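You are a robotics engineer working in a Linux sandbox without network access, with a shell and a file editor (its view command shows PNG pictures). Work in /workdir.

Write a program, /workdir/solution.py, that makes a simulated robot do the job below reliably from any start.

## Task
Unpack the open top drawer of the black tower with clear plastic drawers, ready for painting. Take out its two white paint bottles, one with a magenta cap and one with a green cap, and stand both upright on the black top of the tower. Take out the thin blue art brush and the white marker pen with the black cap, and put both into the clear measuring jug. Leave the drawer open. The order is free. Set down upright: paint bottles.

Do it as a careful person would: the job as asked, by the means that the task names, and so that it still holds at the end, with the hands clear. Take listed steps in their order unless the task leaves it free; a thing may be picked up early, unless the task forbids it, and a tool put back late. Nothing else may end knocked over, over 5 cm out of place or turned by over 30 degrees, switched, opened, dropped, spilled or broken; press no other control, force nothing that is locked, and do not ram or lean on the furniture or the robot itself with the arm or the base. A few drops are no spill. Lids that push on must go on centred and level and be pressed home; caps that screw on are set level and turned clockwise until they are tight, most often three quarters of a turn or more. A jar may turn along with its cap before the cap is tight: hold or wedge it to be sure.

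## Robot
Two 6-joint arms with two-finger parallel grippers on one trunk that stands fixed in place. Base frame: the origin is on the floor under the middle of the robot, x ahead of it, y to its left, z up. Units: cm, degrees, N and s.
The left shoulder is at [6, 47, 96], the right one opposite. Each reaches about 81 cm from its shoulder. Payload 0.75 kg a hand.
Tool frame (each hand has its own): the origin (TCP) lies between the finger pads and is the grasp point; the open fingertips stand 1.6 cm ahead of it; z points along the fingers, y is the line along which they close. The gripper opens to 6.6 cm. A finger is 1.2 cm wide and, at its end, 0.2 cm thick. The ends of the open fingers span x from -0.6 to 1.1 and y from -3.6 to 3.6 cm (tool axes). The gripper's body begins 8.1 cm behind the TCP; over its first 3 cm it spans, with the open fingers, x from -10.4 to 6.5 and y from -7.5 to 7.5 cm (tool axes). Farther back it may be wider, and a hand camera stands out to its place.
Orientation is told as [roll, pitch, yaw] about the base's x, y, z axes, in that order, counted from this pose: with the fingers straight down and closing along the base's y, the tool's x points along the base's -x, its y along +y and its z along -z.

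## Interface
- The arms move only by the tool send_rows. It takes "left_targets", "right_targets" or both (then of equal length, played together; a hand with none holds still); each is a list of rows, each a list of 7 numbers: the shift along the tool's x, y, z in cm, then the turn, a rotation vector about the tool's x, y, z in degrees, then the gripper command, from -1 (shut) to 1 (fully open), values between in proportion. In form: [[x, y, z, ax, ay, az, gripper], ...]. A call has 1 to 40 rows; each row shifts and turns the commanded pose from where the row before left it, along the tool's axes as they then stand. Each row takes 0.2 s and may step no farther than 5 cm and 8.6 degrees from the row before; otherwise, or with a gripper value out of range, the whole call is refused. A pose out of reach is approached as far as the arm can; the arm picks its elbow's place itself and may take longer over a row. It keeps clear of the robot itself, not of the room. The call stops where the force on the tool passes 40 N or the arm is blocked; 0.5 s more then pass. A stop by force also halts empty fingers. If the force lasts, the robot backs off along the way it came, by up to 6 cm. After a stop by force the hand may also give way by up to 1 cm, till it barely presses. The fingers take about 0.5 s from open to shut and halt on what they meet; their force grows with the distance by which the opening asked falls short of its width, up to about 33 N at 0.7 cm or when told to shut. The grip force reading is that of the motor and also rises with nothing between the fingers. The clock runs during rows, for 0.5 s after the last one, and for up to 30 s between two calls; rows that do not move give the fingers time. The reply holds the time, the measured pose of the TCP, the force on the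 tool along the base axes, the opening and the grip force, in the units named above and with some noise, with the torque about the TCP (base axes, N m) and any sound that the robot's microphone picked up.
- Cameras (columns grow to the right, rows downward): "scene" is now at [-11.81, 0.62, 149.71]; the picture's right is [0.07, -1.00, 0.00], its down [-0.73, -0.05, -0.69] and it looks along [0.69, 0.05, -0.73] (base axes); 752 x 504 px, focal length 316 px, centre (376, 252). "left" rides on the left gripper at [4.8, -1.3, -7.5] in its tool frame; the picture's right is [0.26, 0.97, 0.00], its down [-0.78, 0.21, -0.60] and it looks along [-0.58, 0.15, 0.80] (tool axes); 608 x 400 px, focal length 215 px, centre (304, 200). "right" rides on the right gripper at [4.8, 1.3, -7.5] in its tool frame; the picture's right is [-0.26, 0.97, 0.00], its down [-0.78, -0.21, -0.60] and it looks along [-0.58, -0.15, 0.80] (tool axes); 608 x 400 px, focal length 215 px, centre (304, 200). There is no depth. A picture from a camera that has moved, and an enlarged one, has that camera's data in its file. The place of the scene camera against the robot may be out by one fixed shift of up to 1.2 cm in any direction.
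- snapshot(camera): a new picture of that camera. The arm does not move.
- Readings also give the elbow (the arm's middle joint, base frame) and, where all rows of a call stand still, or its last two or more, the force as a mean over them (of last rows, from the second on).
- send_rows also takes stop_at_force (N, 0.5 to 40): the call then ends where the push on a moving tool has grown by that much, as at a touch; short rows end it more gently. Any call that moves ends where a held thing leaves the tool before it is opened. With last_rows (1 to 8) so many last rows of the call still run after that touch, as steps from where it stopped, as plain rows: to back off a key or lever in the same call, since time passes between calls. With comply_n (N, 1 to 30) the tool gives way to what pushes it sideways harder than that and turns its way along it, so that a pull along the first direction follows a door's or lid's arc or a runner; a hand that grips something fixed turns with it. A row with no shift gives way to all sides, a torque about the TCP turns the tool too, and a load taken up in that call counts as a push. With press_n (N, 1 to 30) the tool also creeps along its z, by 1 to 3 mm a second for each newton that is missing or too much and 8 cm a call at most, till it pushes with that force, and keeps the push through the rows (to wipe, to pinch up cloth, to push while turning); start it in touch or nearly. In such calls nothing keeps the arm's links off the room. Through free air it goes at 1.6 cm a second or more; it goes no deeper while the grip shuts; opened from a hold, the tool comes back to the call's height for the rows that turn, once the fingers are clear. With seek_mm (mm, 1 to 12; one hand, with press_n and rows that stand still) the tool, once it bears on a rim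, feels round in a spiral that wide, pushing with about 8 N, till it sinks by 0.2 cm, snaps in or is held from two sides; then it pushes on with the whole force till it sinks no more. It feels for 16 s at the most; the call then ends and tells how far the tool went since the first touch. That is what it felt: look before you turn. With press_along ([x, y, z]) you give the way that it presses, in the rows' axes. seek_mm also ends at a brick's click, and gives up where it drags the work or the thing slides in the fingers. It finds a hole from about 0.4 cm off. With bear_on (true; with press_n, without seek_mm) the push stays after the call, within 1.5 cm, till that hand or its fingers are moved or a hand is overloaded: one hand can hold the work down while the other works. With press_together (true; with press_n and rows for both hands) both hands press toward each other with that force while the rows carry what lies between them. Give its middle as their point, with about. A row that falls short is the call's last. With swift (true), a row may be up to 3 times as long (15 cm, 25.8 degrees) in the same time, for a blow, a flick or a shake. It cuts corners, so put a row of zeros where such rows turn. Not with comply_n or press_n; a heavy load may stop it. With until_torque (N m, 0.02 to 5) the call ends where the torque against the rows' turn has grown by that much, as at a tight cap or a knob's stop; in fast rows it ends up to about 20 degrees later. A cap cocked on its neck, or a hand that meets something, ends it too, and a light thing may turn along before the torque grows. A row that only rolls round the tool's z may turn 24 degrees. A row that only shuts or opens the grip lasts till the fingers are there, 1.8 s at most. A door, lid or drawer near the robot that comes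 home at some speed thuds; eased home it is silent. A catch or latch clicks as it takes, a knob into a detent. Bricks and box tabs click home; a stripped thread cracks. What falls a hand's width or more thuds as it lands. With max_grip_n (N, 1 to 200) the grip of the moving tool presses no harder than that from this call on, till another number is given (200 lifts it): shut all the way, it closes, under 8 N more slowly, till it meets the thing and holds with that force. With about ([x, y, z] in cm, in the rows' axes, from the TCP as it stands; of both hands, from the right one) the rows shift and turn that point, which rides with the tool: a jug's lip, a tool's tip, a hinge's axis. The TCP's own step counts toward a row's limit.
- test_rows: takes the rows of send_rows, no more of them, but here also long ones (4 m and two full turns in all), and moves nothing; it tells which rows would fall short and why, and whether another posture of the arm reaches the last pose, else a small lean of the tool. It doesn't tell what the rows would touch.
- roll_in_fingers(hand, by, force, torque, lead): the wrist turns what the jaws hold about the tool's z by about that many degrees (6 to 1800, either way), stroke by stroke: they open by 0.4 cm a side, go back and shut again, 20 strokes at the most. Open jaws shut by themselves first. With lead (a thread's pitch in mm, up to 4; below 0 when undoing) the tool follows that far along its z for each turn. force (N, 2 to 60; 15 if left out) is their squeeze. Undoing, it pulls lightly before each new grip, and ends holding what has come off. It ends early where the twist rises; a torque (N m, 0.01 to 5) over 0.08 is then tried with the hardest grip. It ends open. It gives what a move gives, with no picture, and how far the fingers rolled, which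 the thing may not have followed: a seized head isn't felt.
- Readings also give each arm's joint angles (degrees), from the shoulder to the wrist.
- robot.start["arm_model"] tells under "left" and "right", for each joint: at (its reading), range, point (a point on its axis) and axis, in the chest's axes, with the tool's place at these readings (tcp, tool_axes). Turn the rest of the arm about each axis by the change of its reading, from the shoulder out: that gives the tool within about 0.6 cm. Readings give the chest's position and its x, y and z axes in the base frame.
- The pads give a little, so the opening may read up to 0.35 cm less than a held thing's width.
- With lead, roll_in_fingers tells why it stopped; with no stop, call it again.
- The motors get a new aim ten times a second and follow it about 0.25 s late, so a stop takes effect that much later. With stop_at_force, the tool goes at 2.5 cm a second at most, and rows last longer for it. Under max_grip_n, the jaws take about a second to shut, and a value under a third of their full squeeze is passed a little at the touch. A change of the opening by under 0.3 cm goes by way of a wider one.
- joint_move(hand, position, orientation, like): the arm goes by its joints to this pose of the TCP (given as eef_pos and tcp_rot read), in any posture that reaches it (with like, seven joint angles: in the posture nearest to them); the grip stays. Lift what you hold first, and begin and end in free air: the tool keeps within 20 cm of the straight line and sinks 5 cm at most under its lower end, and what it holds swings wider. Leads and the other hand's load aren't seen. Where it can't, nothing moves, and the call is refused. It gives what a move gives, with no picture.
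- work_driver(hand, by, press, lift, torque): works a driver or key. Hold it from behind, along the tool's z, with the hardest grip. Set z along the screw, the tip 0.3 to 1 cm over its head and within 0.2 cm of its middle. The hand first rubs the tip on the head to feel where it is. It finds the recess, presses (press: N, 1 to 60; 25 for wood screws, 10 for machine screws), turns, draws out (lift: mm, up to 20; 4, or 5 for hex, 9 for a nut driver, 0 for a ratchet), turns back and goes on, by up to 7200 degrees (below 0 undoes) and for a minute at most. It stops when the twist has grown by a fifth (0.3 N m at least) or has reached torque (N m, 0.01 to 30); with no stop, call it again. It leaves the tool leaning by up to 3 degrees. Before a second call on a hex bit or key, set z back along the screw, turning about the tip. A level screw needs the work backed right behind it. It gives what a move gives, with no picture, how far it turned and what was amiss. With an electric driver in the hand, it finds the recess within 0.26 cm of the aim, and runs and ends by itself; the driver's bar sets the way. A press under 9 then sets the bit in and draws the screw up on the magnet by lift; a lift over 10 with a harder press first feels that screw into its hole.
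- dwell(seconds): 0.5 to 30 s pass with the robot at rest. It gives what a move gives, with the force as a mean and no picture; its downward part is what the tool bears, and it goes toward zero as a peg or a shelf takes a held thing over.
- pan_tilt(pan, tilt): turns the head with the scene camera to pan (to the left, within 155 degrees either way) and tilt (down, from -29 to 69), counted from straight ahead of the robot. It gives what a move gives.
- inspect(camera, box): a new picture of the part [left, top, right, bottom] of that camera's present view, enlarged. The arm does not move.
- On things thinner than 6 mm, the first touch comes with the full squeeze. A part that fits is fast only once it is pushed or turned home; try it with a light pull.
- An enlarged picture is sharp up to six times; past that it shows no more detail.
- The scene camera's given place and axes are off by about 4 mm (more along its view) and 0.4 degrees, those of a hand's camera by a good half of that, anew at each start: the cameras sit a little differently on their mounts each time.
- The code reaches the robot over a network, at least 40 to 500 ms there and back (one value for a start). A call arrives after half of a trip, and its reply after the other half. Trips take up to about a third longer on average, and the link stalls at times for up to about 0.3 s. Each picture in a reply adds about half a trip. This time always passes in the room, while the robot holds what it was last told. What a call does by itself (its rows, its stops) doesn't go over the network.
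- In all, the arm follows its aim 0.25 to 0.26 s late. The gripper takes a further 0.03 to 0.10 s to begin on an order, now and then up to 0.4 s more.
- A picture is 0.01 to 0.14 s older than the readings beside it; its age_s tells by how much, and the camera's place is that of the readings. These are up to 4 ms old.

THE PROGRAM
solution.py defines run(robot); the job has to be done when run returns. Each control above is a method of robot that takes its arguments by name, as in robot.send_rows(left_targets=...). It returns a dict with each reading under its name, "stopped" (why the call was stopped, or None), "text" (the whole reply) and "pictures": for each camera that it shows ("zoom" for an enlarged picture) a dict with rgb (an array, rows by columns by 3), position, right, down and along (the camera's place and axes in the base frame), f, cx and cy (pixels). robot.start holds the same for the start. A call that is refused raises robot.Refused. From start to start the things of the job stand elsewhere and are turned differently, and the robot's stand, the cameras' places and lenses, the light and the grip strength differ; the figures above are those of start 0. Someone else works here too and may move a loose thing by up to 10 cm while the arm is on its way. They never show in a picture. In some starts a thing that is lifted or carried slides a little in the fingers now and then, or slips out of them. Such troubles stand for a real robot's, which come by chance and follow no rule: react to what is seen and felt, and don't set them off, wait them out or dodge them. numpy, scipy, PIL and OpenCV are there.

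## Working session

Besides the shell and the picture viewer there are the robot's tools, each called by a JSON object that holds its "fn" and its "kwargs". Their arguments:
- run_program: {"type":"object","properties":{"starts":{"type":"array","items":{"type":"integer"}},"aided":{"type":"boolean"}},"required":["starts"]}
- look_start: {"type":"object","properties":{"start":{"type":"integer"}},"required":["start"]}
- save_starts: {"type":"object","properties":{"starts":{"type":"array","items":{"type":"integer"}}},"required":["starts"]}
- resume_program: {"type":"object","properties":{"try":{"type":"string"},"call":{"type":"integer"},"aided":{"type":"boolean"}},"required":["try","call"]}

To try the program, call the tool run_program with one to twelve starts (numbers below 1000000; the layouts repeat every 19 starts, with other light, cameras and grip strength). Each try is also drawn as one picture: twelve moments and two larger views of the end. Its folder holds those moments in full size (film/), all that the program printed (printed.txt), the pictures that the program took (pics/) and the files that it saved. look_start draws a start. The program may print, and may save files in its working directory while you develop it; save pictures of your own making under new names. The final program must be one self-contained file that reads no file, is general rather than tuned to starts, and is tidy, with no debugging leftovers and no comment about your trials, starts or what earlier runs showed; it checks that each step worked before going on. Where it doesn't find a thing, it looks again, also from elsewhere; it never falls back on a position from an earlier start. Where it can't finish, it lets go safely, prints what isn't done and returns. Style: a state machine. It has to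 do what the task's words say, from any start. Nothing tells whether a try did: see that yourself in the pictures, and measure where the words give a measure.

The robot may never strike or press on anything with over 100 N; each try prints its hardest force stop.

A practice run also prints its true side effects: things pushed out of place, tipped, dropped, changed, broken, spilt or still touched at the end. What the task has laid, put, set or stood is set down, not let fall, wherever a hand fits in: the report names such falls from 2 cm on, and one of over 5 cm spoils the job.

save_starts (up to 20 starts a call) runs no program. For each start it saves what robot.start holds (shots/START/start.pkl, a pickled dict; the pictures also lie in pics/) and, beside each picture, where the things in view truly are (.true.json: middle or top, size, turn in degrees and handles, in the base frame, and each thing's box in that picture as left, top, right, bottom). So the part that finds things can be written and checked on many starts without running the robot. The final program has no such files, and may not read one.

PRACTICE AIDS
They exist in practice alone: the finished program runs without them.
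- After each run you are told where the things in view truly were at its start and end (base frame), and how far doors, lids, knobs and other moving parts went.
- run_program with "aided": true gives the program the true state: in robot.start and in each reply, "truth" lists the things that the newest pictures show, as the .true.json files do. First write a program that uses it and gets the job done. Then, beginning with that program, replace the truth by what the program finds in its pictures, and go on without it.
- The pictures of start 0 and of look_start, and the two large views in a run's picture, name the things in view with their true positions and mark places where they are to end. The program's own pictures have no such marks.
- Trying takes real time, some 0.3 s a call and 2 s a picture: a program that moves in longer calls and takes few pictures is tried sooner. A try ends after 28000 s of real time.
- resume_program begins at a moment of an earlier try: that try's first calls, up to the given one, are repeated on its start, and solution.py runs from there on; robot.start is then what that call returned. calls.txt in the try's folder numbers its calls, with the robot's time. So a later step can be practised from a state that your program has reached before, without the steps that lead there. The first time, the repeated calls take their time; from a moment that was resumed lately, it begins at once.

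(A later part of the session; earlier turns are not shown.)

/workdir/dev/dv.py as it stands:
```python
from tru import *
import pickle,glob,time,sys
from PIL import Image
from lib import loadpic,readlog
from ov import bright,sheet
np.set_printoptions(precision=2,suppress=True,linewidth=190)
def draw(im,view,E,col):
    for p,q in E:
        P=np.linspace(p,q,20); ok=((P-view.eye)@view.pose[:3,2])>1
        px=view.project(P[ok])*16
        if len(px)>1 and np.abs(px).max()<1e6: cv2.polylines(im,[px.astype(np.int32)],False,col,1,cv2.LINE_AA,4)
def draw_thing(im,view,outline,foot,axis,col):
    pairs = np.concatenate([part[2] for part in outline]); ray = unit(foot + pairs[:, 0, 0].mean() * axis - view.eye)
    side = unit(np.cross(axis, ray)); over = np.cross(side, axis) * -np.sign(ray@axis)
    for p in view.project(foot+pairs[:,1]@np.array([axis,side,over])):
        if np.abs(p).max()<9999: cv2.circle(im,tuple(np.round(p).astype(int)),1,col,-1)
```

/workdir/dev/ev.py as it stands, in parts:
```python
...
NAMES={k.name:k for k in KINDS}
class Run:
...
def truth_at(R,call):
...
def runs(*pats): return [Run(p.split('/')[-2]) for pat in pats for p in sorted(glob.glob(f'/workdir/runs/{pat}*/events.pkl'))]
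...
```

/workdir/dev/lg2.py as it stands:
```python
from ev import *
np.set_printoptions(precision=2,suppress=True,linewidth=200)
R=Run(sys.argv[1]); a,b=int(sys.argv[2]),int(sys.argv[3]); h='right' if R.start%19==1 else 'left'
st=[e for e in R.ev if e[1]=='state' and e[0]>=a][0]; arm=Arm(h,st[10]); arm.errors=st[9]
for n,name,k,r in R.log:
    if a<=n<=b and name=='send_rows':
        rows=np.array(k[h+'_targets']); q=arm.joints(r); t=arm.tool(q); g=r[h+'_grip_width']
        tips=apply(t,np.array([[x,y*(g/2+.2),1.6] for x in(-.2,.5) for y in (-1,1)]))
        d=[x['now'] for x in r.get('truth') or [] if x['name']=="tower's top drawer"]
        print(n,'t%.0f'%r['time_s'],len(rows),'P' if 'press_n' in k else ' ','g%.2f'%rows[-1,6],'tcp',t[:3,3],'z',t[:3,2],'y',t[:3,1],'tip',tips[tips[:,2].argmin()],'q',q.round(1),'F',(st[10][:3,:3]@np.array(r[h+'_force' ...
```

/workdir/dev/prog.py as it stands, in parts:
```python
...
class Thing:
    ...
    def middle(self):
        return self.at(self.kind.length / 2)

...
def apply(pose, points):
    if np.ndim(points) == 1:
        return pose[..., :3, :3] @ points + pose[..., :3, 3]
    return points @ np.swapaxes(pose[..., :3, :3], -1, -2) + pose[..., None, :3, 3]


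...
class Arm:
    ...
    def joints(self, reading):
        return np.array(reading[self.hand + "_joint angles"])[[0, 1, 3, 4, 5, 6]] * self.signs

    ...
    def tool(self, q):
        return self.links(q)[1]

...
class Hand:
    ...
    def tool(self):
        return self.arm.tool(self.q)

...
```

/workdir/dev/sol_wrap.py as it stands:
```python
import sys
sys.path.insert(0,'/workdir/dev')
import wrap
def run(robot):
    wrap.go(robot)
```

{"fn": "resume_program", "kwargs": {"try": "013_start45", "call": 97, "aided": true}}

```text
start 45: the program ran to its end; ended at 430 s after 104 calls; force stops 0; side effects: tower drawer4 is still touched; picture: runs/016_start45/film.png
truly, at the start (base frame, cm): magenta paint bottle middle [42.1, 2.3, 73.9], turned 123.0 degrees; sea green paint bottle middle [54.4, 30.8, 73.9], turned 19.0 degrees; art brush middle [48.4, 18.0, 67.0], turned -87.0 degrees; measuring jug middle [56.7, 1.9, 95.2], turned 161.0 degrees; marker pen middle [34.7, 20.5, 67.5], turned 135.0 degrees
truly, at the end (base frame, cm): magenta paint bottle middle [66.0, 13.6, 95.4], turned 159.0 degrees; sea green paint bottle middle [46.0, -2.3, 95.4], turned -66.0 degrees; art brush middle [48.7, 17.8, 67.0], turned -87.0 degrees; measuring jug middle [56.7, 1.9, 95.2], turned 161.0 degrees; marker pen middle [59.8, 0.1, 95.1], turned 30.0 degrees; tower's top drawer middle [45.9, 17.8, 72.9], slid to 27.63 (shut 0.0, open 30.4); marker cap middle [57.9, 1.5, 90.6], turned 30.0 degrees; tower's second drawer middle [65.4, -1.8, 51.2], slid to 0.0 (shut 0.0, open 30.4); lid middle [66.0, 13.6, 102.2], turned 159.0 degrees; lid middle [46.0, -2.3, 102.2], turned -66.0 degrees; spare paper cup middle [79.2, -1.4, 91.6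], turned 135.0 degrees; spare paper cup middle [71.4, -9.2, 91.6], turned -85.0 degrees
truly, parts that move: tower's top drawer slides from 0 (shut) to 304 (open) mm: 280 at the start, 274 to 280.2 on the way, 276.3 at the end; tower's second drawer slides from 0 (shut) to 304 (open) mm: 0 at the start, 0 to 0 on the way, 0 at the end
4 0 z [69.23 68.49 68.43] F 12.2 0.8 moved [-0.2   0.01 -1.09] drawer -0.20
4 0 z [69.48 68.44 68.39] F 14.0 -0.1 moved [-0.18  0.03 -1.42] drawer -0.20
3 0 z [69.46 68.51 68.48] F 12.3 -0.5 moved [-0.16  0.02 -1.18] drawer -0.02
3 0 z [69.47 68.49 68.48] F 12.7 -0.7 moved [-0.21 -0.03 -1.28] drawer -0.01
2 0 z [69.36 68.52 68.45] F 10.5 -0.3 moved [-0.19 -0.07 -1.13] drawer -0.01
2 0 z [69.52 68.72 68.46 68.43] F 12.4 -0.2 moved [-0.11  0.12 -1.35] drawer -0.03
1 0 z [69.38 68.9  68.59 68.43 68.47] F 8.3 0.9 moved [-0.19 -0.16 -1.17] drawer 0.00
1 0 z [69.58 69.14 68.73 68.42 68.46] F 6.8 0.8 moved [ 0.03  0.09 -1.52] drawer -0.01
3 0.3 z [69.42 68.48 68.49] F 10.8 -1.0 moved [-0.05  0.07 -1.2 ] drawer -0.15
3 0.3 z [69.57 68.41 68.45] F 10.4 2.4 moved [ 0.14 -0.02 -1.39] drawer -0.02
3 0.6 z [69.31 68.49 68.45] F 11.1 -1.2 moved [ 0.07 -0.02 -1.15] drawer 0.02
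3 0.6 z [69.65 68.52 68.52] F 11.8 0.2 moved [ 0.29  0.1  -1.46] drawer 0.04
2 0.3 z [69.4  68.56 68.45] F 9.5 -0.5 moved [ 0.09 -0.   -1.34] drawer -0.05
2 0.3 z [69.57 68.55 68.5 ] F 9.6 0.6 moved [ 0.01  0.04 -1.44] drawer -0.04
4 0.5 z [69.41 68.42 68.41] F 10.9 -0.1 moved [ 0.03 -0.09 -1.25] drawer 0.01
4 0.5 z [69.52 68.51 68.52] F 12.7 -1.1 moved [ 0.04 -0.06 -1.46] drawer -0.03
```

```bash
cd /workdir/dev; cp sol_wrap.py ../solution.py; grep -v "find_upright\|find_lying\|find_jug" ../runs/013_start39/trace.txt | sed -n '/== approach marker/,$p' | head -90 | cut -c1-210
```

```text
[102] == approach marker pen
[102]    best_grasp [ 1.   11.4  37.    0.24  0.72  2.09] cost 231.8
[102]    best_detour [ 0.    6.65 82.24  0.39  0.35  3.4 ] cost 12.5
[104]    end approach tcp [37.31  7.86 73.64] q [40.3 50.1 75.7  3.4 43.9 36.8] gap 5.28 front 47.2 cpu 11.9
[104] == take_aim marker pen
[105]    calibrate 13.0 [ 0.11  0.13  0.08 -0.02  0.27 -0.07]
[105]    find_near marker  [26] 0.89 [38.42  0.26 67.26] [-0.01  1.    0.  ]
[105]    end take_aim tcp [37.45  7.97 73.57] q [40.3 50.1 75.7  3.4 43.9 36.8] gap 5.28 front 47.2 cpu 0.3
[105] == take marker pen
[109]    touch True from 69.51 to 68.68 tips 66.55
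[111]    touch True from 68.50 to 68.46 tips 66.55
[114]    end take tcp [38.26  6.96 71.36] q [40.5 54.1 72.7  2.8 41.  38.7] gap 1.72 front 47.2 cpu 0.1 held [-6.43 -0.    1.65] [ 0.99 -0.   -0.14]
[114] == lay_down marker pen
[116]    end lay_down tcp [30.12 -0.88 69.74] q [30.6 58.7 66.7 -2.6 41.8 57.8] gap 1.72 front 47.2 cpu 0.7 held [-6.43 -0.    1.65] [ 0.99 -0.   -0.14]
[116] == release marker pen
[118]    touch True from 69.74 to 69.63 tips 67.81 foot [27.76 -7.43 69.  ]
[122]    end release tcp [29.77 -0.44 76.04] q [30.6 49.5 71.9 -3.  44.8 57.9] gap 3.21 front 47.2 cpu 0.0
[122] == survey marker pen
[125]    calibrate 24.8 [-0.12 -0.06 -0.04 -0.06 -0.26 -0.06]
[126]    find_in_jug marker  [27, 28] 0.36 [ 8.99  6.01 88.9 ] [-0.11 -0.06  0.99]
[126]    end survey tcp [ 19.98  25.56 123.99] q [ 30.2 -23.8  84.9  11.4  87.7  84.9] gap 6.61 front 47.2 cpu 6.7
[126] == approach marker pen
[126]    best_grasp [ 0.   11.4  67.    0.07  0.06  3.4 ] cost 7.6
[128]    end approach tcp [32.33  4.06 73.82] q [ 42.   50.8  76.1 -28.5  46.5  85.6] gap 5.28 front 47.2 cpu 2.7
[128] == take_aim marker pen
[129]    calibrate 9.8 [ 0.15  0.03  0.07 -0.01  0.25 -0.14]
[129]    find_near marker  [29] 0.64 [27.2  -8.96 67.44] [0.35 0.94 0.  ]
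[129]    end take_aim tcp [32.41  4.16 73.71] q [ 42.   50.8  76.1 -28.5  46.5  85.6] gap 5.28 front 47.2 cpu 0.3
[129] == take marker pen
[134]    touch True from 69.32 to 68.37 tips 66.62
[135]    end take tcp [31.61  1.85 68.38] q [ 39.7  58.7  72.3 -31.9  39.7  84.4] gap 2.12 front 47.2 cpu 0.0
[135] PRINT take: stopped in row 1 (right hand): the force on the tool passed its limit at 40 N (the readings are from after the stop); the commanded pose is now the measured one
[135] == recover marker pen
[135]    end recover tcp [31.61  1.85 68.38] q [ 39.7  58.7  72.3 -31.9  39.7  84.4] gap 2.12 front 47.2 cpu 0.0
[135] == survey marker pen
[138]    calibrate 17.2 [-0.13 -0.12  0.1   0.21 -0.52  0.08]
[139]    find_in_jug marker  [30, 31] 0.38 [10.02  6.86 88.9 ] [-0.25 -0.2   0.95]
[139]    end survey tcp [ 21.28  25.44 123.81] q [ 34.1 -21.8  82.8   8.6  88.1  88.2] gap 6.56 front 48.2 cpu 6.7
[139] == survey marker pen
[142]    calibrate 28.2 [-0.01 -0.18  0.07  0.38 -0.44  0.13]
[143]    find_in_jug marker  [32, 33] 0.30 [ 9.5   5.25 97.55] [-0.5   0.55 -0.67]
[143]    end survey tcp [44.43 34.07 99.16] q [ 92.6  45.1  66.  -69.8 115.6 -80.1] gap 6.56 front 48.2 cpu 6.3
[143] == survey marker pen
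[145]    calibrate 25.3 [0.03 0.12 0.05 0.26 0.08 0.04]
[146]    find_in_jug marker  [34, 35] 0.35 [10.77  8.76 88.9 ] [-0.03  0.05  1.  ]
[146]    end survey tcp [ 15.14  37.41 131.82] q [ 103.1  -33.3   78.1  -53.8  116.  -163. ] gap 6.56 front 48.2 cpu 5.3
[146] == survey marker pen
[149]    calibrate 21.3 [ 0.02 -0.1  -0.05  0.08 -0.12  0.28]
[150]    find_in_jug marker  [36, 37] 0.31 [ 2.18  8.44 88.9 ] [0.19 0.06 0.98]
[150]    end survey tcp [19.72 31.97 96.16] q [ 72.9 -42.  161.4 -70.6  35.2 160.7] gap 6.56 front 48.2 cpu 6.3
[150] == approach art brush
[150]    best_grasp [ 0.   15.5  86.    0.24  0.61  3.4 ] cost 7.6
[152]    end approach tcp [34.27  1.2  73.54] q [ 40.   57.2  61.9 -19.2  52.7 143.1] gap 4.29 front 48.2 cpu 3.4
[152] == take_aim art brush
[153]    calibrate 11.1 [ 0.12  0.01  0.04 -0.    0.39 -0.22]
[153]    find_near art bru [38] 0.95 [18.86 -0.57 66.75] [ 1.   -0.02  0.  ]
[153]    end take_aim tcp [34.39  1.17 73.49] q [ 40.   57.2  61.9 -19.2  52.7 143.1] gap 4.29 front 48.2 cpu 0.6
[153] == approach art brush
[153]    best_grasp [ 0.   15.5  86.    0.29  0.65  3.33] cost 8.0
[155]    end approach tcp [34.69  1.06 73.86] q [ 40.3  56.3  63.3 -20.3  50.7 143.8] gap 4.29 front 48.2 cpu 2.2
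[155] == take_aim art brush
[156]    calibrate 10.7 [-0.01  0.02  0.    0.   -0.01 -0.06]
[156]    find_near art bru [39] 0.94 [18.84 -0.61 66.76] [ 1.   -0.02  0.  ]
[156]    end take_aim tcp [34.68  1.04 73.86] q [ 40.3  56.3  63.3 -20.3  50.7 143.8] gap 4.29 front 48.2 cpu 0.5
[156] == take art brush
[161]    touch True from 69.73 to 68.78 tips 66.51
[164]    touch True from 68.46 to 68.33 tips 66.45
[166]    touch True from 68.24 to 68.25 tips 66.48
[169]    end take tcp [34.54 -0.67 70.99] q [ 39.2  62.3  57.1 -20.6  50.3 143.2] gap 0.62 front 48.2 cpu 0.1 held [-15.65  -0.     2.26] [ 1.    0.   -0.07]
[169] == carry art brush
[169]    best_put [  0.51   0.29 -70.    -0.49  -0.28   0.72] cost 3.4
[170]    end carry tcp [28.68  4.06 93.02] q [ 43.6  29.7  78.6 -38.2  65.5  13.1] gap 0.62 front 48.2 cpu 2.5 held [-15.65  -0.     2.26] [ 1.    0.   -0.07]
[170] == check_load art brush
[171]    calibrate 11.5 [-0.03  0.01 -0.09 -0.11  0.09  0.01]
[172]    find_held art bru [40, 41] 0.54 [39.71 -7.33 93.54] [-0.72  0.69 -0.09]
[172]    end check_load tcp [28.74  4.09 93.09] q [ 43.6  29.7  78.6 -38.2  65.5  13.1] gap 0.62 front 48.2 cpu 1.9 held [-15.68   0.01   2.25] [ 1.   -0.   -0.07]
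[172] == carry art brush
[172]    best_put [  0.54   0.33 -69.82  -0.49  -0.29   0.71] cost 2.9
[173]    end carry tcp [  5.29   7.59 121.03] q [ 33.9   1.4  88.8 -77.5  88.6 -73.1] gap 0.62 front 48.2 cpu 2.8 held [-15.68   0.01   2.25] [ 1.   -0.   -0.07]
[173] == check_load art brush
[174]    calibrate 5.3 [ 0.07  0.02 -0.01 -0.18  0.09 -0.03]
[175]    find_held art bru [42, 43] 0.55 [  9.55   5.37 105.7 ] [-0.3   0.12  0.95]
[175]    end check_load tcp [  5.26   7.62 121.1 ] q [ 33.9   1.4  88.8 -77.5  88.6 -73.1] gap 0.62 front 48.2 cpu 1.9 held [-16.05  -0.06   1.67] [ 1.    0.01 -0.06]
[175] == carry art brush
[175]    best_put [  0.61   0.2  -70.    -0.43  -0.21   0.79] cost 2.7
[176]    end carry tcp [  4.73   8.22 108.79] q [ 33.    6.5 103.3 -72.9  86.2 -68.5] gap 0.62 front 48.2 cpu 1.3 held [-16.05  -0.06   1.67] [ 1.    0.01 -0.06]
[176] == check_load art brush
[177]    calibrate 3.4 [ 0.    0.02 -0.   -0.07  0.01 -0.01]
[178]    find_held art bru [44, 45] 0.55 [ 7.91 10.01 93.21] [-0.23 -0.13  0.96]
[178]    end check_load tcp [  4.72   8.23 108.79] q [ 33.    6.5 103.3 -72.9  86.2 -68.5] gap 0.62 front 48.2 cpu 1.6 held [-15.92  -0.01   1.66] [ 1.   -0.   -0.06]
```

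```bash
cd /workdir/dev; python3 lg2.py 013_start39 106 137; python3 - <<'E'
from ev import *
np.set_printoptions(precision=2,suppress=True,linewidth=200)
R=Run('013_start39')
for n,name,k,r in R.log:
    if 112<=n<=138:
        for t in r.get('truth') or []:
            if 'marker' in t['name']: print(n,t['name'],apply(R.B,np.array(t['centre'],float)),t.get('tilt'),t.get('foot_top_z'))
    if n in(135,136): print([l for l in r['text'].split('\n') if not l.startswith('left') and 'truth' not in l][:22])
E
python3 ev.py 013_start39 26,27,28,29
```

```text
106 t324 6   g0.61 tcp [37.95  7.22 71.03] z [ 0.17 -0.14 -0.98] y [0.99 0.02 0.17] tip [35.44  7.46 68.91] q [40.5 53.9 73.9  2.6 40.1 38.6] F [-4.  5.  6.] w 5.28 [28.01] 
107 t326 4   g0.61 tcp [38.11  7.   69.51] z [ 0.17 -0.13 -0.98] y [0.99 0.01 0.17] tip [35.59  7.24 67.39] q [40.5 56.4 72.1  2.6 39.5 38.6] F [-12.  12.   8.] w 5.28 [28.01] 
108 t328 6 P g0.61 tcp [38.27  6.97 68.63] z [ 0.17 -0.14 -0.98] y [0.98 0.01 0.17] tip [35.73  7.21 66.51] q [40.6 57.7 71.4  2.7 38.7 38.7] F [-13.  14.  15.] w 5.33 [28.05] 
109 t330 6 P g0.61 tcp [38.32  6.92 68.68] z [ 0.17 -0.14 -0.98] y [0.98 0.01 0.17] tip [35.78  7.16 66.55] q [40.6 57.7 71.3  2.7 38.7 38.7] F [-6.  8. 11.] w 5.33 [28.06] 
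110 t331 2   g-0.18 tcp [38.27  6.95 68.5 ] z [ 0.18 -0.13 -0.98] y [0.98 0.01 0.18] tip [37.01  7.22 66.59] q [40.5 57.9 71.3  3.1 38.6 38.4] F [-7.  8. 10.] w 2.75 [28.14] 
111 t332 6 P g-0.18 tcp [38.32  6.92 68.46] z [ 0.18 -0.14 -0.97] y [0.98 0.01 0.18] tip [37.06  7.18 66.55] q [40.5 58.  71.2  3.2 38.5 38.3] F [-9. 10. 11.] w 2.75 [28.15] 
112 t334 2   g-1.00 tcp [38.34  6.86 68.47] z [ 0.18 -0.14 -0.97] y [0.98 0.01 0.18] tip [37.59  7.11 66.65] q [40.5 58.  71.2  3.1 38.3 38.3] F [-4.  4.  9.] w 1.72 [28.21] 
113 t336 6   g-1.00 tcp [38.06  7.19 70.44] z [ 0.17 -0.13 -0.98] y [0.99 0.01 0.17] tip [37.29  7.48 68.64] q [40.5 55.1 72.6  2.8 40.8 38.7] F [ 12. -16. -12.] w 1.72 [28.21] 
114 t337 3   g-1.00 tcp [38.26  6.96 71.36] z [ 0.18 -0.13 -0.98] y [0.98 0.01 0.18] tip [37.5   7.23 69.55] q [40.5 54.1 72.7  2.8 41.  38.7] F [  9. -12. -11.] w 1.72 [28.21] 
115 t340 8   g-1.00 tcp [30.44 -1.22 71.95] z [ 0.11 -0.21 -0.97] y [ 0.89 -0.41  0.19] tip [29.89 -0.68 70.13] q [30.5 56.3 66.9 -1.8 43.2 57.2] F [-7. 13.  5.] w 1.72 [28.21] 
116 t341 4   g-1.00 tcp [30.12 -0.88 69.74] z [ 0.1  -0.2  -0.97] y [ 0.9  -0.41  0.18] tip [29.55 -0.32 67.92] q [30.6 58.7 66.7 -2.6 41.8 57.8] F [-10.  15.   9.] w 1.72 [28.21] 
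117 t343 6 P g-1.00 tcp [30.26 -1.36 69.58] z [ 0.1  -0.21 -0.97] y [ 0.89 -0.41  0.19] tip [29.7  -0.83 67.76] q [30.5 59.4 65.7 -2.7 41.3 57.8] F [-9. 13. 12.] w 1.72 [28.21] 
118 t345 6 P g-1.00 tcp [30.38 -1.37 69.63] z [ 0.11 -0.22 -0.97] y [ 0.89 -0.41  0.19] tip [29.82 -0.84 67.81] q [30.6 59.4 65.6 -2.7 41.3 57.8] F [-8. 10. 11.] w 1.72 [28.21] 
119 t347 2   g-0.02 tcp [30.43 -1.45 69.66] z [ 0.11 -0.22 -0.97] y [ 0.89 -0.41  0.19] tip [29.21 -0.63 67.69] q [30.6 59.4 65.6 -2.7 41.  57.8] F [ 5. -8. -1.] w 3.21 [28.21] 
120 t348 2   g-0.02 tcp [30.43 -1.45 69.66] z [ 0.11 -0.22 -0.97] y [ 0.89 -0.41  0.19] tip [29.21 -0.63 67.69] q [30.6 59.4 65.6 -2.7 41.  57.8] F [ 5. -8. -1.] w 3.21 [28.21] 
121 t351 12   g-0.02 tcp [29.74 -0.05 74.66] z [ 0.1  -0.2  -0.97] y [ 0.9  -0.41  0.18] tip [28.5   0.82 72.72] q [30.6 51.  71.7 -2.3 44.6 57.5] F [  9. -17. -11.] w 3.21 [28.21] 
122 t353 3   g-0.02 tcp [29.77 -0.44 76.04] z [ 0.1  -0.22 -0.97] y [ 0.9  -0.4   0.19] tip [28.54  0.38 74.07] q [30.6 49.5 71.9 -3.  44.8 57.9] F [  9. -17.  -9.] w 3.21 [28.21] 
123 t359 23   g-0.02 tcp [ 20.16  25.57 124.05] z [ 0.45 -0.33 -0.83] y [ 0.51 -0.67  0.54] tip [ 19.82  26.13 121.72] q [ 30.  -23.8  84.9  11.8  87.6  84.9] F [ 5. -6.  3.] w 3.21 [] 
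124 t361 2   g1.00 tcp [ 20.12  25.58 124.  ] z [ 0.44 -0.33 -0.83] y [ 0.51 -0.67  0.54] tip [ 18.89  27.27 120.76] q [ 30.2 -23.8  84.9  11.4  87.7  84.9] F [-1. -0. -2.] w 6.61 [] 
127 t370 2   g0.61 tcp [ 20.14  25.59 124.08] z [ 0.45 -0.33 -0.83] y [ 0.51 -0.67  0.54] tip [ 19.25  26.83 121.19] q [ 30.1 -23.8  84.8  11.6  87.7  84.9] F [-2. -1. -3.] w 5.28 [] 
128 t376 24   g0.61 tcp [32.4   4.11 73.76] z [-0.14 -0.34 -0.93] y [ 0.91 -0.42  0.02] tip [29.79  5.17 72.05] q [ 42.   50.8  76.1 -28.5  46.5  85.6] F [-11.  12.   6.] w 5.28 [28.21] 
130 t378 6   g0.61 tcp [31.7   2.43 71.58] z [-0.11 -0.39 -0.92] y [ 0.93 -0.36  0.04] tip [29.04  3.25 69.81] q [ 40.3  53.6  76.  -31.7  40.8  84.1] F [-1.  2.  5.] w 5.28 [28.21] 
131 t380 2   g0.61 tcp [31.47  2.95 71.03] z [-0.12 -0.37 -0.92] y [ 0.93 -0.36  0.03] tip [28.81  3.8  69.29] q [ 40.3  53.8  76.6 -30.9  40.8  83.6] F [ 2. -1.  4.] w 5.28 [28.21] 
132 t381 5   g0.61 tcp [31.24  2.03 69.38] z [-0.12 -0.37 -0.92] y [ 0.93 -0.36  0.02] tip [28.57  2.89 67.65] q [ 39.5  57.   73.6 -31.   40.5  83.1] F [-9. 13.  8.] w 5.28 [28.21] 
133 t383 6 P g0.61 tcp [31.37  1.84 68.44] z [-0.12 -0.37 -0.92] y [ 0.93 -0.36  0.03] tip [28.68  2.72 66.7 ] q [ 39.5  58.6  72.4 -31.4  40.   83.7] F [-9. 13. 14.] w 5.35 [28.21] 
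134 t385 6 P g0.61 tcp [31.41  1.72 68.43] z [-0.12 -0.38 -0.92] y [ 0.93 -0.36  0.03] tip [28.71  2.59 66.68] q [ 39.5  58.7  72.3 -31.8  39.8  84.2] F [-7. 12. 13.] w 5.35 [28.21] 
135 t386 2   g-1.00 tcp [31.59  1.79 68.45] z [-0.11 -0.38 -0.92] y [ 0.93 -0.36  0.03] tip [30.41  2.07 66.74] q [ 39.7  58.7  72.3 -31.9  39.7  84.4] F [ 2. -2. -0.] w 2.12 [29.0] stopped in row 1 (ri
136 t393 26   g-1.00 tcp [ 21.44  25.39 123.92] z [ 0.42 -0.33 -0.85] y [ 0.52 -0.68  0.52] tip [ 21.38  25.48 121.96] q [ 34.2 -21.7  82.9   8.2  87.9  88.2] F [ 3. -1. -7.] w 1.83 [] 
137 t394 2   g1.00 tcp [ 21.45  25.53 124.02] z [ 0.43 -0.32 -0.84] y [ 0.52 -0.68  0.52] tip [ 20.17  27.23 120.83] q [ 34.1 -21.8  82.8   8.6  88.1  88.2] F [ 2.  1. -7.] w 6.56 [] 
112 marker pen [38.4  5.9 67.5] 90 [66.5, 68.4]
112 marker cap [38.2 11.  67.5] 90 [66.5, 68.4]
113 marker pen [38.2  6.2 69.5] 89 [68.5, 70.4]
113 marker cap [37.9 11.3 69.5] 90 [68.5, 70.5]
114 marker pen [38.4  5.9 70.4] 90 [69.4, 71.3]
114 marker cap [38.2 11.  70.4] 90 [69.4, 71.3]
115 marker pen [30.2 -2.1 70.6] 89 [69.5, 71.7]
115 marker cap [32.1  2.6 70.8] 89 [69.7, 71.8]
116 marker pen [29.8 -1.8 68.4] 88 [67.3, 69.5]
116 marker cap [31.8  2.9 68.5] 88 [67.5, 69.5]
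117 marker pen [30.1 -2.2 68.3] 89 [67.2, 69.3]
117 marker cap [32.   2.5 68.4] 89 [67.4, 69.4]
118 marker pen [30.1 -2.3 68.3] 89 [67.2, 69.3]
118 marker cap [32.   2.4 68.4] 89 [67.4, 69.4]
119 marker pen [29.7 -2.3 68.1] 83 [66.2, 70.1]
119 marker cap [31.6  2.4 68.7] 83 [67.1, 70.2]
120 marker pen [29.7 -2.3 68.1] 83 [66.2, 70.1]
120 marker cap [31.6  2.4 68.7] 83 [67.1, 70.2]
121 marker pen [29.7 -2.3 68.1] 83 [66.2, 70.1]
121 marker cap [31.6  2.4 68.7] 83 [67.1, 70.2]
122 marker pen [29.7 -2.3 68.1] 83 [66.2, 70.1]
122 marker cap [31.6  2.4 68.7] 83 [67.1, 70.2]
123 marker pen [29.7 -2.3 68.1] 83 [66.2, 70.1]
124 marker pen [29.7 -2.3 68.1] 83 [66.2, 70.1]
125 marker pen [29.7 -2.3 68.1] 83 [66.2, 70.1]
126 marker pen [29.7 -2.3 68.1] 83 [66.2, 70.1]
127 marker pen [29.7 -2.3 68.1] 83 [66.2, 70.1]
128 marker pen [29.7 -2.3 68.1] 83 [66.2, 70.1]
128 marker cap [31.6  2.4 68.7] 83 [67.1, 70.2]
129 marker pen [29.7 -2.3 68.1] 83 [66.2, 70.1]
129 marker cap [31.6  2.4 68.7] 83 [67.1, 70.2]
130 marker pen [29.7 -2.3 68.1] 83 [66.2, 70.1]
130 marker cap [31.6  2.4 68.7] 83 [67.1, 70.2]
131 marker pen [29.7 -2.3 68.1] 83 [66.2, 70.1]
131 marker cap [31.6  2.4 68.7] 83 [67.1, 70.2]
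132 marker pen [29.7 -2.3 68.1] 83 [66.2, 70.1]
132 marker cap [31.6  2.4 68.7] 83 [67.1, 70.2]
133 marker pen [29.7 -2.3 68.1] 83 [66.2, 70.1]
133 marker cap [31.6  2.4 68.7] 83 [67.1, 70.2]
134 marker pen [29.7 -2.3 68.1] 83 [66.2, 70.1]
134 marker cap [31.6  2.4 68.7] 83 [67.1, 70.2]
135 marker pen [30.1 -2.3 68.1] 83 [66.2, 70.1]
135 marker cap [31.7  2.4 68.7] 83 [67.1, 70.2]
['time_s: 385.7', 'right_eef_pos: [53.29, -16.53, 68.51]', 'right_tcp_rot: [2.2, -23.9, -22.0]', 'right_force: [1.7, 1.8, -0.1]', 'right_mean force: [-13.53, -7.15, 15.84]', 'right_ft_torque: [-0.31, 0.09, -0.06]', 'right_grip_width: 2.12', 'right_grasp_force: 0.0', 'right_joint angles: [39.7, 58.7, 0.0, 72.3, -31.9, 39.7, 84.4]', 'right_elbow: [27.86, -28.64, 106.53]', "right joints allow a turn about the tool's z of: [90.0, -260.0]", 'chest position: [-0.01, 0.02, 96.0]', 'chest axes: [[1.0, 0.0, 0.0], [0.0, 1.0, -0.0001], [0.0, 0.0001, 1.0]]', 'head pan, tilt: [-27.5, 41.4]', 'stops so far: 1, the hardest at 40 N', 'stopped in row 1 (right hand): the force on the tool passed its limit at 40 N (the readings are from after the stop); the commanded pose is now the measured one']
136 marker pen [ 19.   21.9 121.7] 59 [117.5, 125.8]
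136 marker cap [ 21.2  25.7 124.2] 59 [122.0, 126.4]
['time_s: 393.1', 'right_eef_pos: [29.95, -27.26, 123.55]', 'right_tcp_rot: [31.3, 6.3, -50.3]', 'right_force: [1.5, 2.8, -6.7]', 'right_ft_torque: [0.1, -0.29, -0.08]', 'right_grip_width: 1.83', 'right_grasp_force: 25.0', 'right_joint angles: [34.2, -21.7, 0.0, 82.9, 8.2, 87.9, 88.2]', 'right_elbow: [1.48, -50.04, 126.09]', "right joints allow a turn about the tool's z of: [80.0, -260.0]", 'chest position: [-0.01, 0.01, 96.0]', 'chest axes: [[1.0, 0.0, 0.0], [0.0, 1.0, 0.0], [0.0, 0.0, 1.0]]', 'head pan, tilt: [-27.5, 41.4]', 'stops so far: 1, the hardest at 40 N']
137 marker pen [65.  31.9  3.1] 78 [0.9, 5.3]
138 marker pen [71.1 32.8  2. ] 82 [-0.1, 4.0]
```

```bash
cd /workdir/dev; cat > t_slip.py <<'E'
from ev import *
np.set_printoptions(precision=1,suppress=True,linewidth=200)
for R in runs(*sys.argv[1:]):
    h='right' if R.start%19==1 else 'left'; arm=Arm(h,R.B)
    for n,name,k,r in R.log:
        if name=='send_rows' and r['stopped'] and 'left the tool' in r['stopped']:
            tk=[e for e in R.ev if e[1]=='state' and e[2]=='take' and e[0]<=n+1][-1]; kd=NAMES[tk[3]]
            g=[(m,x[h+'_grip_width']) for m,nm,kk,x in R.log if nm=='send_rows' and tk[0]-3<=m<=n]
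            t=[x['time_s'] for m,nm,kk,x in R.log if m in(tk[0],n)]
            T=truth_at(R,n+4)[0][kd]
            print(R.start,n,kd.name[:7],'tcp',arm.tool(arm.joints(r))[:3,3],'gaps',[b for a,b in g],'dt %.0f'%(t[-1]-t[0]),'then',T.middle(),T.axis,'y',tk[8][2,1].round(2),[l for l in r['text'].split('\n') if 'thud' in l or 'sound' in l])
E
python3 t_slip.py 012 013; grep -h "best_grasp\|best_detour\|touch\|PRINT\|== take " ../runs/013_start36/trace.txt | cut -c1-150
```

```text
16 46 green p tcp [32.3 -9.8 93.4] gaps [4.89, 4.89, 2.8, 2.84, 0.0] dt 4 then [ 39.5 -11.8  74.1] [0. 0. 1.] y -0.0 []
16 128 art bru tcp [ 13.4 -10.4 101.8] gaps [1.6, 1.6, 0.64, 0.64, 0.64, 0.64, 0.63, 0.63, 0.63, 0.63, 0.03] dt 27 then [-9.7 -3.  88.7] [-1.  -0.   0.1] y 0.19 []
17 42 green p tcp [26.6 -0.2 93.8] gaps [6.59, 6.59, 2.73, 2.72, 0.01] dt 4 then [28.6 -3.1 74.1] [0. 0. 1.] y -0.0 []
18 44 green p tcp [ 26.9 -10.5  82.9] gaps [6.16, 6.16, 2.61, 0.0, 0.0] dt 2 then [25.9 -9.6 74.1] [0. 0. 1.] y 0.0 []
18 120 art bru tcp [31.5  3.4 77. ] gaps [1.67, 1.61, 0.71, 0.71, 0.0] dt 5 then [26.8 10.7 66.9] [ 0.9 -0.3  0.1] y -0.29 []
26 103 art bru tcp [29.  -3.5 76.3] gaps [4.38, 4.38, 0.5, 0.5, 0.02] dt 5 then [26.6 -2.4 67. ] [-0.6  0.8  0.1] y 0.04 []
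36 45 green p tcp [26.6 -0.8 94.4] gaps [6.6, 6.6, 2.78, 2.78, 0.0] dt 4 then [ 21.9 -10.2  69.3] [0. 0. 1.] y -0.0 ['heard: thud']
36 57 green p tcp [22.4 -9.4 72.8] gaps [6.57, 6.57, 5.0, 0.02] dt 0 then [20.4 -8.9 69.3] [0. 0. 1.] y 0.1 []
36 92 green p tcp [ 25.8 -11.6  94.6] gaps [6.57, 6.57, 4.9, 4.75, 0.0] dt 7 then [29.3  0.2 69.1] [0.1 1.  0. ] y 0.0 ['heard: thud, thud']
36 167 art bru tcp [28.5  0.2 76.7] gaps [1.74, 0.66, 0.66, 0.66, 0.0] dt 6 then [23.2 -3.1 67. ] [0.7 0.8 0. ] y 0.24 []
39 45 green p tcp [29.7 -7.1 96.6] gaps [6.1, 2.78, 2.78, 2.78, 0.0] dt 4 then [27.1 -9.5 74.1] [0. 0. 1.] y 0.0 []
39 57 green p tcp [27.6 -9.5 83.9] gaps [6.19, 6.19, 2.88, 0.46, 0.0] dt 2 then [27.1 -9.1 74.1] [0. 0. 1.] y -0.0 []
39 72 green p tcp [ 28.2 -10.2  96.1] gaps [6.1, 2.81, 2.8, 2.8, 0.01] dt 5 then [ 27.5 -10.3  74.1] [0. 0. 1.] y -0.0 []
[12]    best_grasp [ 1.   14.3  55.    0.31  0.44  2.55] cost 6.5
[15] == take magenta paint bottle
[30]    touch True from 104.78 to 102.28 tips 100.96 foot [ 12.65 -11.63  88.18]
[37]    best_grasp [ 1.   14.3  63.    0.87 -0.27  3.4 ] cost 2.8
[40] == take green paint bottle
[45] PRINT carry: stopped in row 9 (left hand): the held thing left the tool; the commanded pose is now the measured one
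[49]    best_grasp [ 0.    6.   95.    0.23  0.19  3.02] cost 12.5
[53] == take green paint bottle
[57] PRINT take: stopped in row 5 (left hand): the held thing left the tool; the commanded pose is now the measured one
[61]    best_grasp [ 0.    6.   95.    0.53  0.32  2.68] cost 15.2
[61]    best_detour [ 0.    2.   90.    0.06  0.13  3.37] cost 10.6
[64] == take green paint bottle
[78]    touch True from 70.05 to 68.61 tips 66.84 foot [35.53  0.58 69.02]
[84]    best_grasp [ 0.    8.   87.    0.6   0.03  3.4 ] cost 4.7
[87] == take green paint bottle
[92] PRINT carry: stopped in row 20 (left hand): the held thing left the tool; the commanded pose is now the measured one
[96]    best_grasp [ 1.    8.   79.    0.6  -0.03  3.4 ] cost 4.5
[99] == take green paint bottle
[114]    touch True from 98.14 to 96.00 tips 95.10 foot [11.38 15.   88.2 ]
[120]    best_grasp [ 0.   11.4  73.    0.82 -0.37  3.4 ] cost 15.5
[120]    best_detour [ 1.    4.58 90.    0.89 -0.32  3.4 ] cost 16.1
[123] == take marker pen
[127]    touch True from 69.94 to 68.55 tips 66.40
[130]    touch True from 68.39 to 68.28 tips 66.35
[154]    best_grasp [ 1.   15.5  62.    0.25 -0.49  2.78] cost 7.7
[157] == take art brush
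[161]    touch True from 69.37 to 68.51 tips 66.56
[163]    touch True from 68.28 to 68.19 tips 66.48
[167] PRINT carry: stopped in row 17 (left hand): the held thing left the tool; the commanded pose is now the measured one
[171]    best_grasp [ 0.   15.5  62.    0.2  -0.07  3.4 ] cost 3.9
[174] == take art brush
[178]    touch True from 69.25 to 68.17 tips 66.43
[182] PRINT take: the fingers have missed the art brush
[186]    best_grasp [ 0.   15.5  70.    0.43  0.13  3.4 ] cost 4.5
[189] == take art brush
[193]    touch True from 69.09 to 68.13 tips 66.32
[195]    touch True from 68.07 to 68.06 tips 66.35
[216] PRINT All four things are in their places.
```

```bash
cd /workdir/dev; cat > t_gap.py <<'E'
from ev import *
np.set_printoptions(precision=1,suppress=True,linewidth=200)
for R in runs(*sys.argv[1:]):
    h='right' if R.start%19==1 else 'left'; out=[]
    S=[(n,k,r) for n,name,k,r in R.log if name=='send_rows']
    for i,(n,k,r) in enumerate(S):
        if k[h+'_targets'][0][6]==-1 and S[i-1][1][h+'_targets'][0][6]>-1:
            kd=[e for e in R.ev if e[1]=='state' and e[0]>=n][0][3]
            j=i
            while j+1<len(S) and S[j+1][1][h+'_targets'][0][6]==-1: j+=1
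            g=[x[2][h+'_grip_width'] for x in S[i:j+1]]; slip=any(x[2]['stopped'] for x in S[i:j+1]); gg=[x for x in g if x>.2] or [0]
            out.append('%s %.2f>%.2f %2.0fN%s'%(kd[:3],g[0],gg[-1],r[h+'_grasp_force'],' SLIP' if slip else '     '))
    print('%3d'%R.start,' | '.join(out))
E
python3 t_gap.py 009 011 012 013
```

```text
  1 mag 2.92>2.74 33N      | gre 2.69>2.70 33N      | mar 1.73>1.73 33N      | mar 2.06>2.05 33N      | art 0.66>0.66 32N     
  2 mag 2.75>2.75 33N      | gre 2.90>2.83 33N SLIP | mar 1.70>1.72 33N      | art 0.69>0.69 33N     
  3 mag 2.45>2.45 33N      | mar 1.71>1.71 33N      | art 0.55>0.55 33N     
  4 mag 3.04>2.93 28N SLIP | gre 2.64>2.64 29N      | mar 1.72>1.72 29N SLIP | mar 1.70>1.70 29N      | art 0.64>0.64 29N     
  5 mag 2.64>2.65 33N      | gre 2.52>2.51 33N      | mar 1.70>1.70 33N      | art 0.68>0.66 33N     
  6 mag 2.68>2.67 33N      | gre 2.96>2.82 30N      | mar 1.70>1.70 33N      | art 0.53>0.54 33N     
 10 mag 2.91>2.86 22N      | gre 2.63>2.66 22N      | mar 1.74>1.72 22N      | art 0.49>0.49 22N     
 11 mag 2.90>2.92 25N      | gre 2.67>2.67 25N      | mar 1.73>1.73 26N      | art 0.01>0.00 19N      | art 0.65>0.66 25N     
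 12 mag 2.86>2.79 32N      | gre 2.64>2.61 32N      | mar 1.72>1.71 32N      | art 0.54>0.54 32N     
 13 mag 2.66>2.66 31N      | gre 2.65>2.66 31N      | mar 1.68>1.72 31N      | art 0.50>0.50 31N     
 14 mag 2.83>2.82 33N      | gre 2.78>2.73 33N      | mar 1.72>1.72 33N      | art 0.60>0.60 33N     
 15 mag 2.64>2.61 33N      | gre 2.57>2.57 33N      | mar 1.73>1.67 33N      | art 0.53>0.53 33N     
 16 mag 2.80>2.79 33N      | gre 2.80>2.84 33N SLIP | gre 2.83>2.83 32N      | mar 1.68>1.68 33N      | art 0.64>0.63 33N SLIP
 17 mag 2.97>2.97 30N      | gre 2.73>2.72 30N SLIP | gre 2.75>2.75 29N      | mar 1.72>1.68 30N      | art 0.67>0.67 30N     
 20 mag 2.96>2.94 33N      | gre 2.76>2.76 33N      | mar 1.70>1.70 33N      | mar 1.67>1.67 33N      | art 0.64>0.64 33N     
  7 mag 2.72>2.72 28N      | gre 2.87>2.87 27N      | mar 1.69>1.69 28N      | art 0.50>0.48 28N     
  8 mag 2.63>2.63 33N      | gre 2.61>2.60 33N      | mar 1.67>1.70 33N      | art 0.68>0.68 33N     
  9 mag 2.69>2.69 33N      | gre 2.67>2.67 33N      | mar 1.66>1.72 33N      | art 0.50>0.50 32N     
 16 mag 2.77>2.77 33N      | gre 2.94>2.87 32N      | mar 1.71>1.71 33N      | art 0.71>0.70 33N     
 18 mag 2.59>2.59 25N      | gre 2.61>2.61 25N SLIP | gre 2.66>2.66 25N      | mar 1.72>1.71 25N      | art 0.71>0.71 25N SLIP | art 0.71>0.70 25N     
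 21 mag 2.71>2.68 33N      | gre 2.71>2.70 33N      | mar 1.69>1.69 33N      | art 0.64>0.64 33N     
 26 mag 2.69>2.69 27N      | gre 2.75>2.74 28N      | mar 1.73>1.73 28N      | art 0.50>0.50 28N SLIP | art 0.51>0.50 28N     
 30 mag 2.77>2.77 24N      | gre 2.85>2.85 24N      | mar 1.72>1.71 24N      | art 0.00>0.00 19N     
 31 mag 2.77>2.78 33N      | gre 2.72>2.72 33N      | mar 1.69>1.69 33N      | art 0.43>0.43 33N     
 32 mag 2.68>2.68 33N      | gre 2.72>2.72 33N      | mar 1.70>1.70 34N      | art 0.64>0.64 33N     
 33 mag 2.88>2.88 33N      | gre 2.75>2.76 34N      | mar 1.70>1.69 33N      | art 0.66>0.65 33N     
 35 mag 2.75>2.74 22N      | gre 2.84>2.84 21N      | mar 1.72>1.72 21N      | art 0.71>0.71 21N     
 36 mag 2.95>2.95 32N      | gre 2.78>2.78 32N SLIP | gre 5.00>5.00 33N SLIP | gre 4.79>4.77 32N      | gre 4.90>4.75 32N SLIP | gre 4.78>4.66 32N      | mar 1.71>1.73 32N      | art 0.66>0.66 32N SLIP | art 0.00>0.00 25N      | art 0.73>0.73 32N     
 39 mag 2.87>2.87 25N      | gre 2.78>2.78 25N SLIP | gre 2.88>0.46 25N SLIP | gre 2.81>2.80 25N SLIP | gre 2.82>2.82 25N      | mar 1.72>1.72 25N      | mar 2.12>1.83  0N SLIP | art 0.62>0.62 25N     
 45 mag 2.61>2.61 26N      | gre 2.88>2.88 26N      | mar 1.68>1.68 26N      | art 0.54>0.54 26N     
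```

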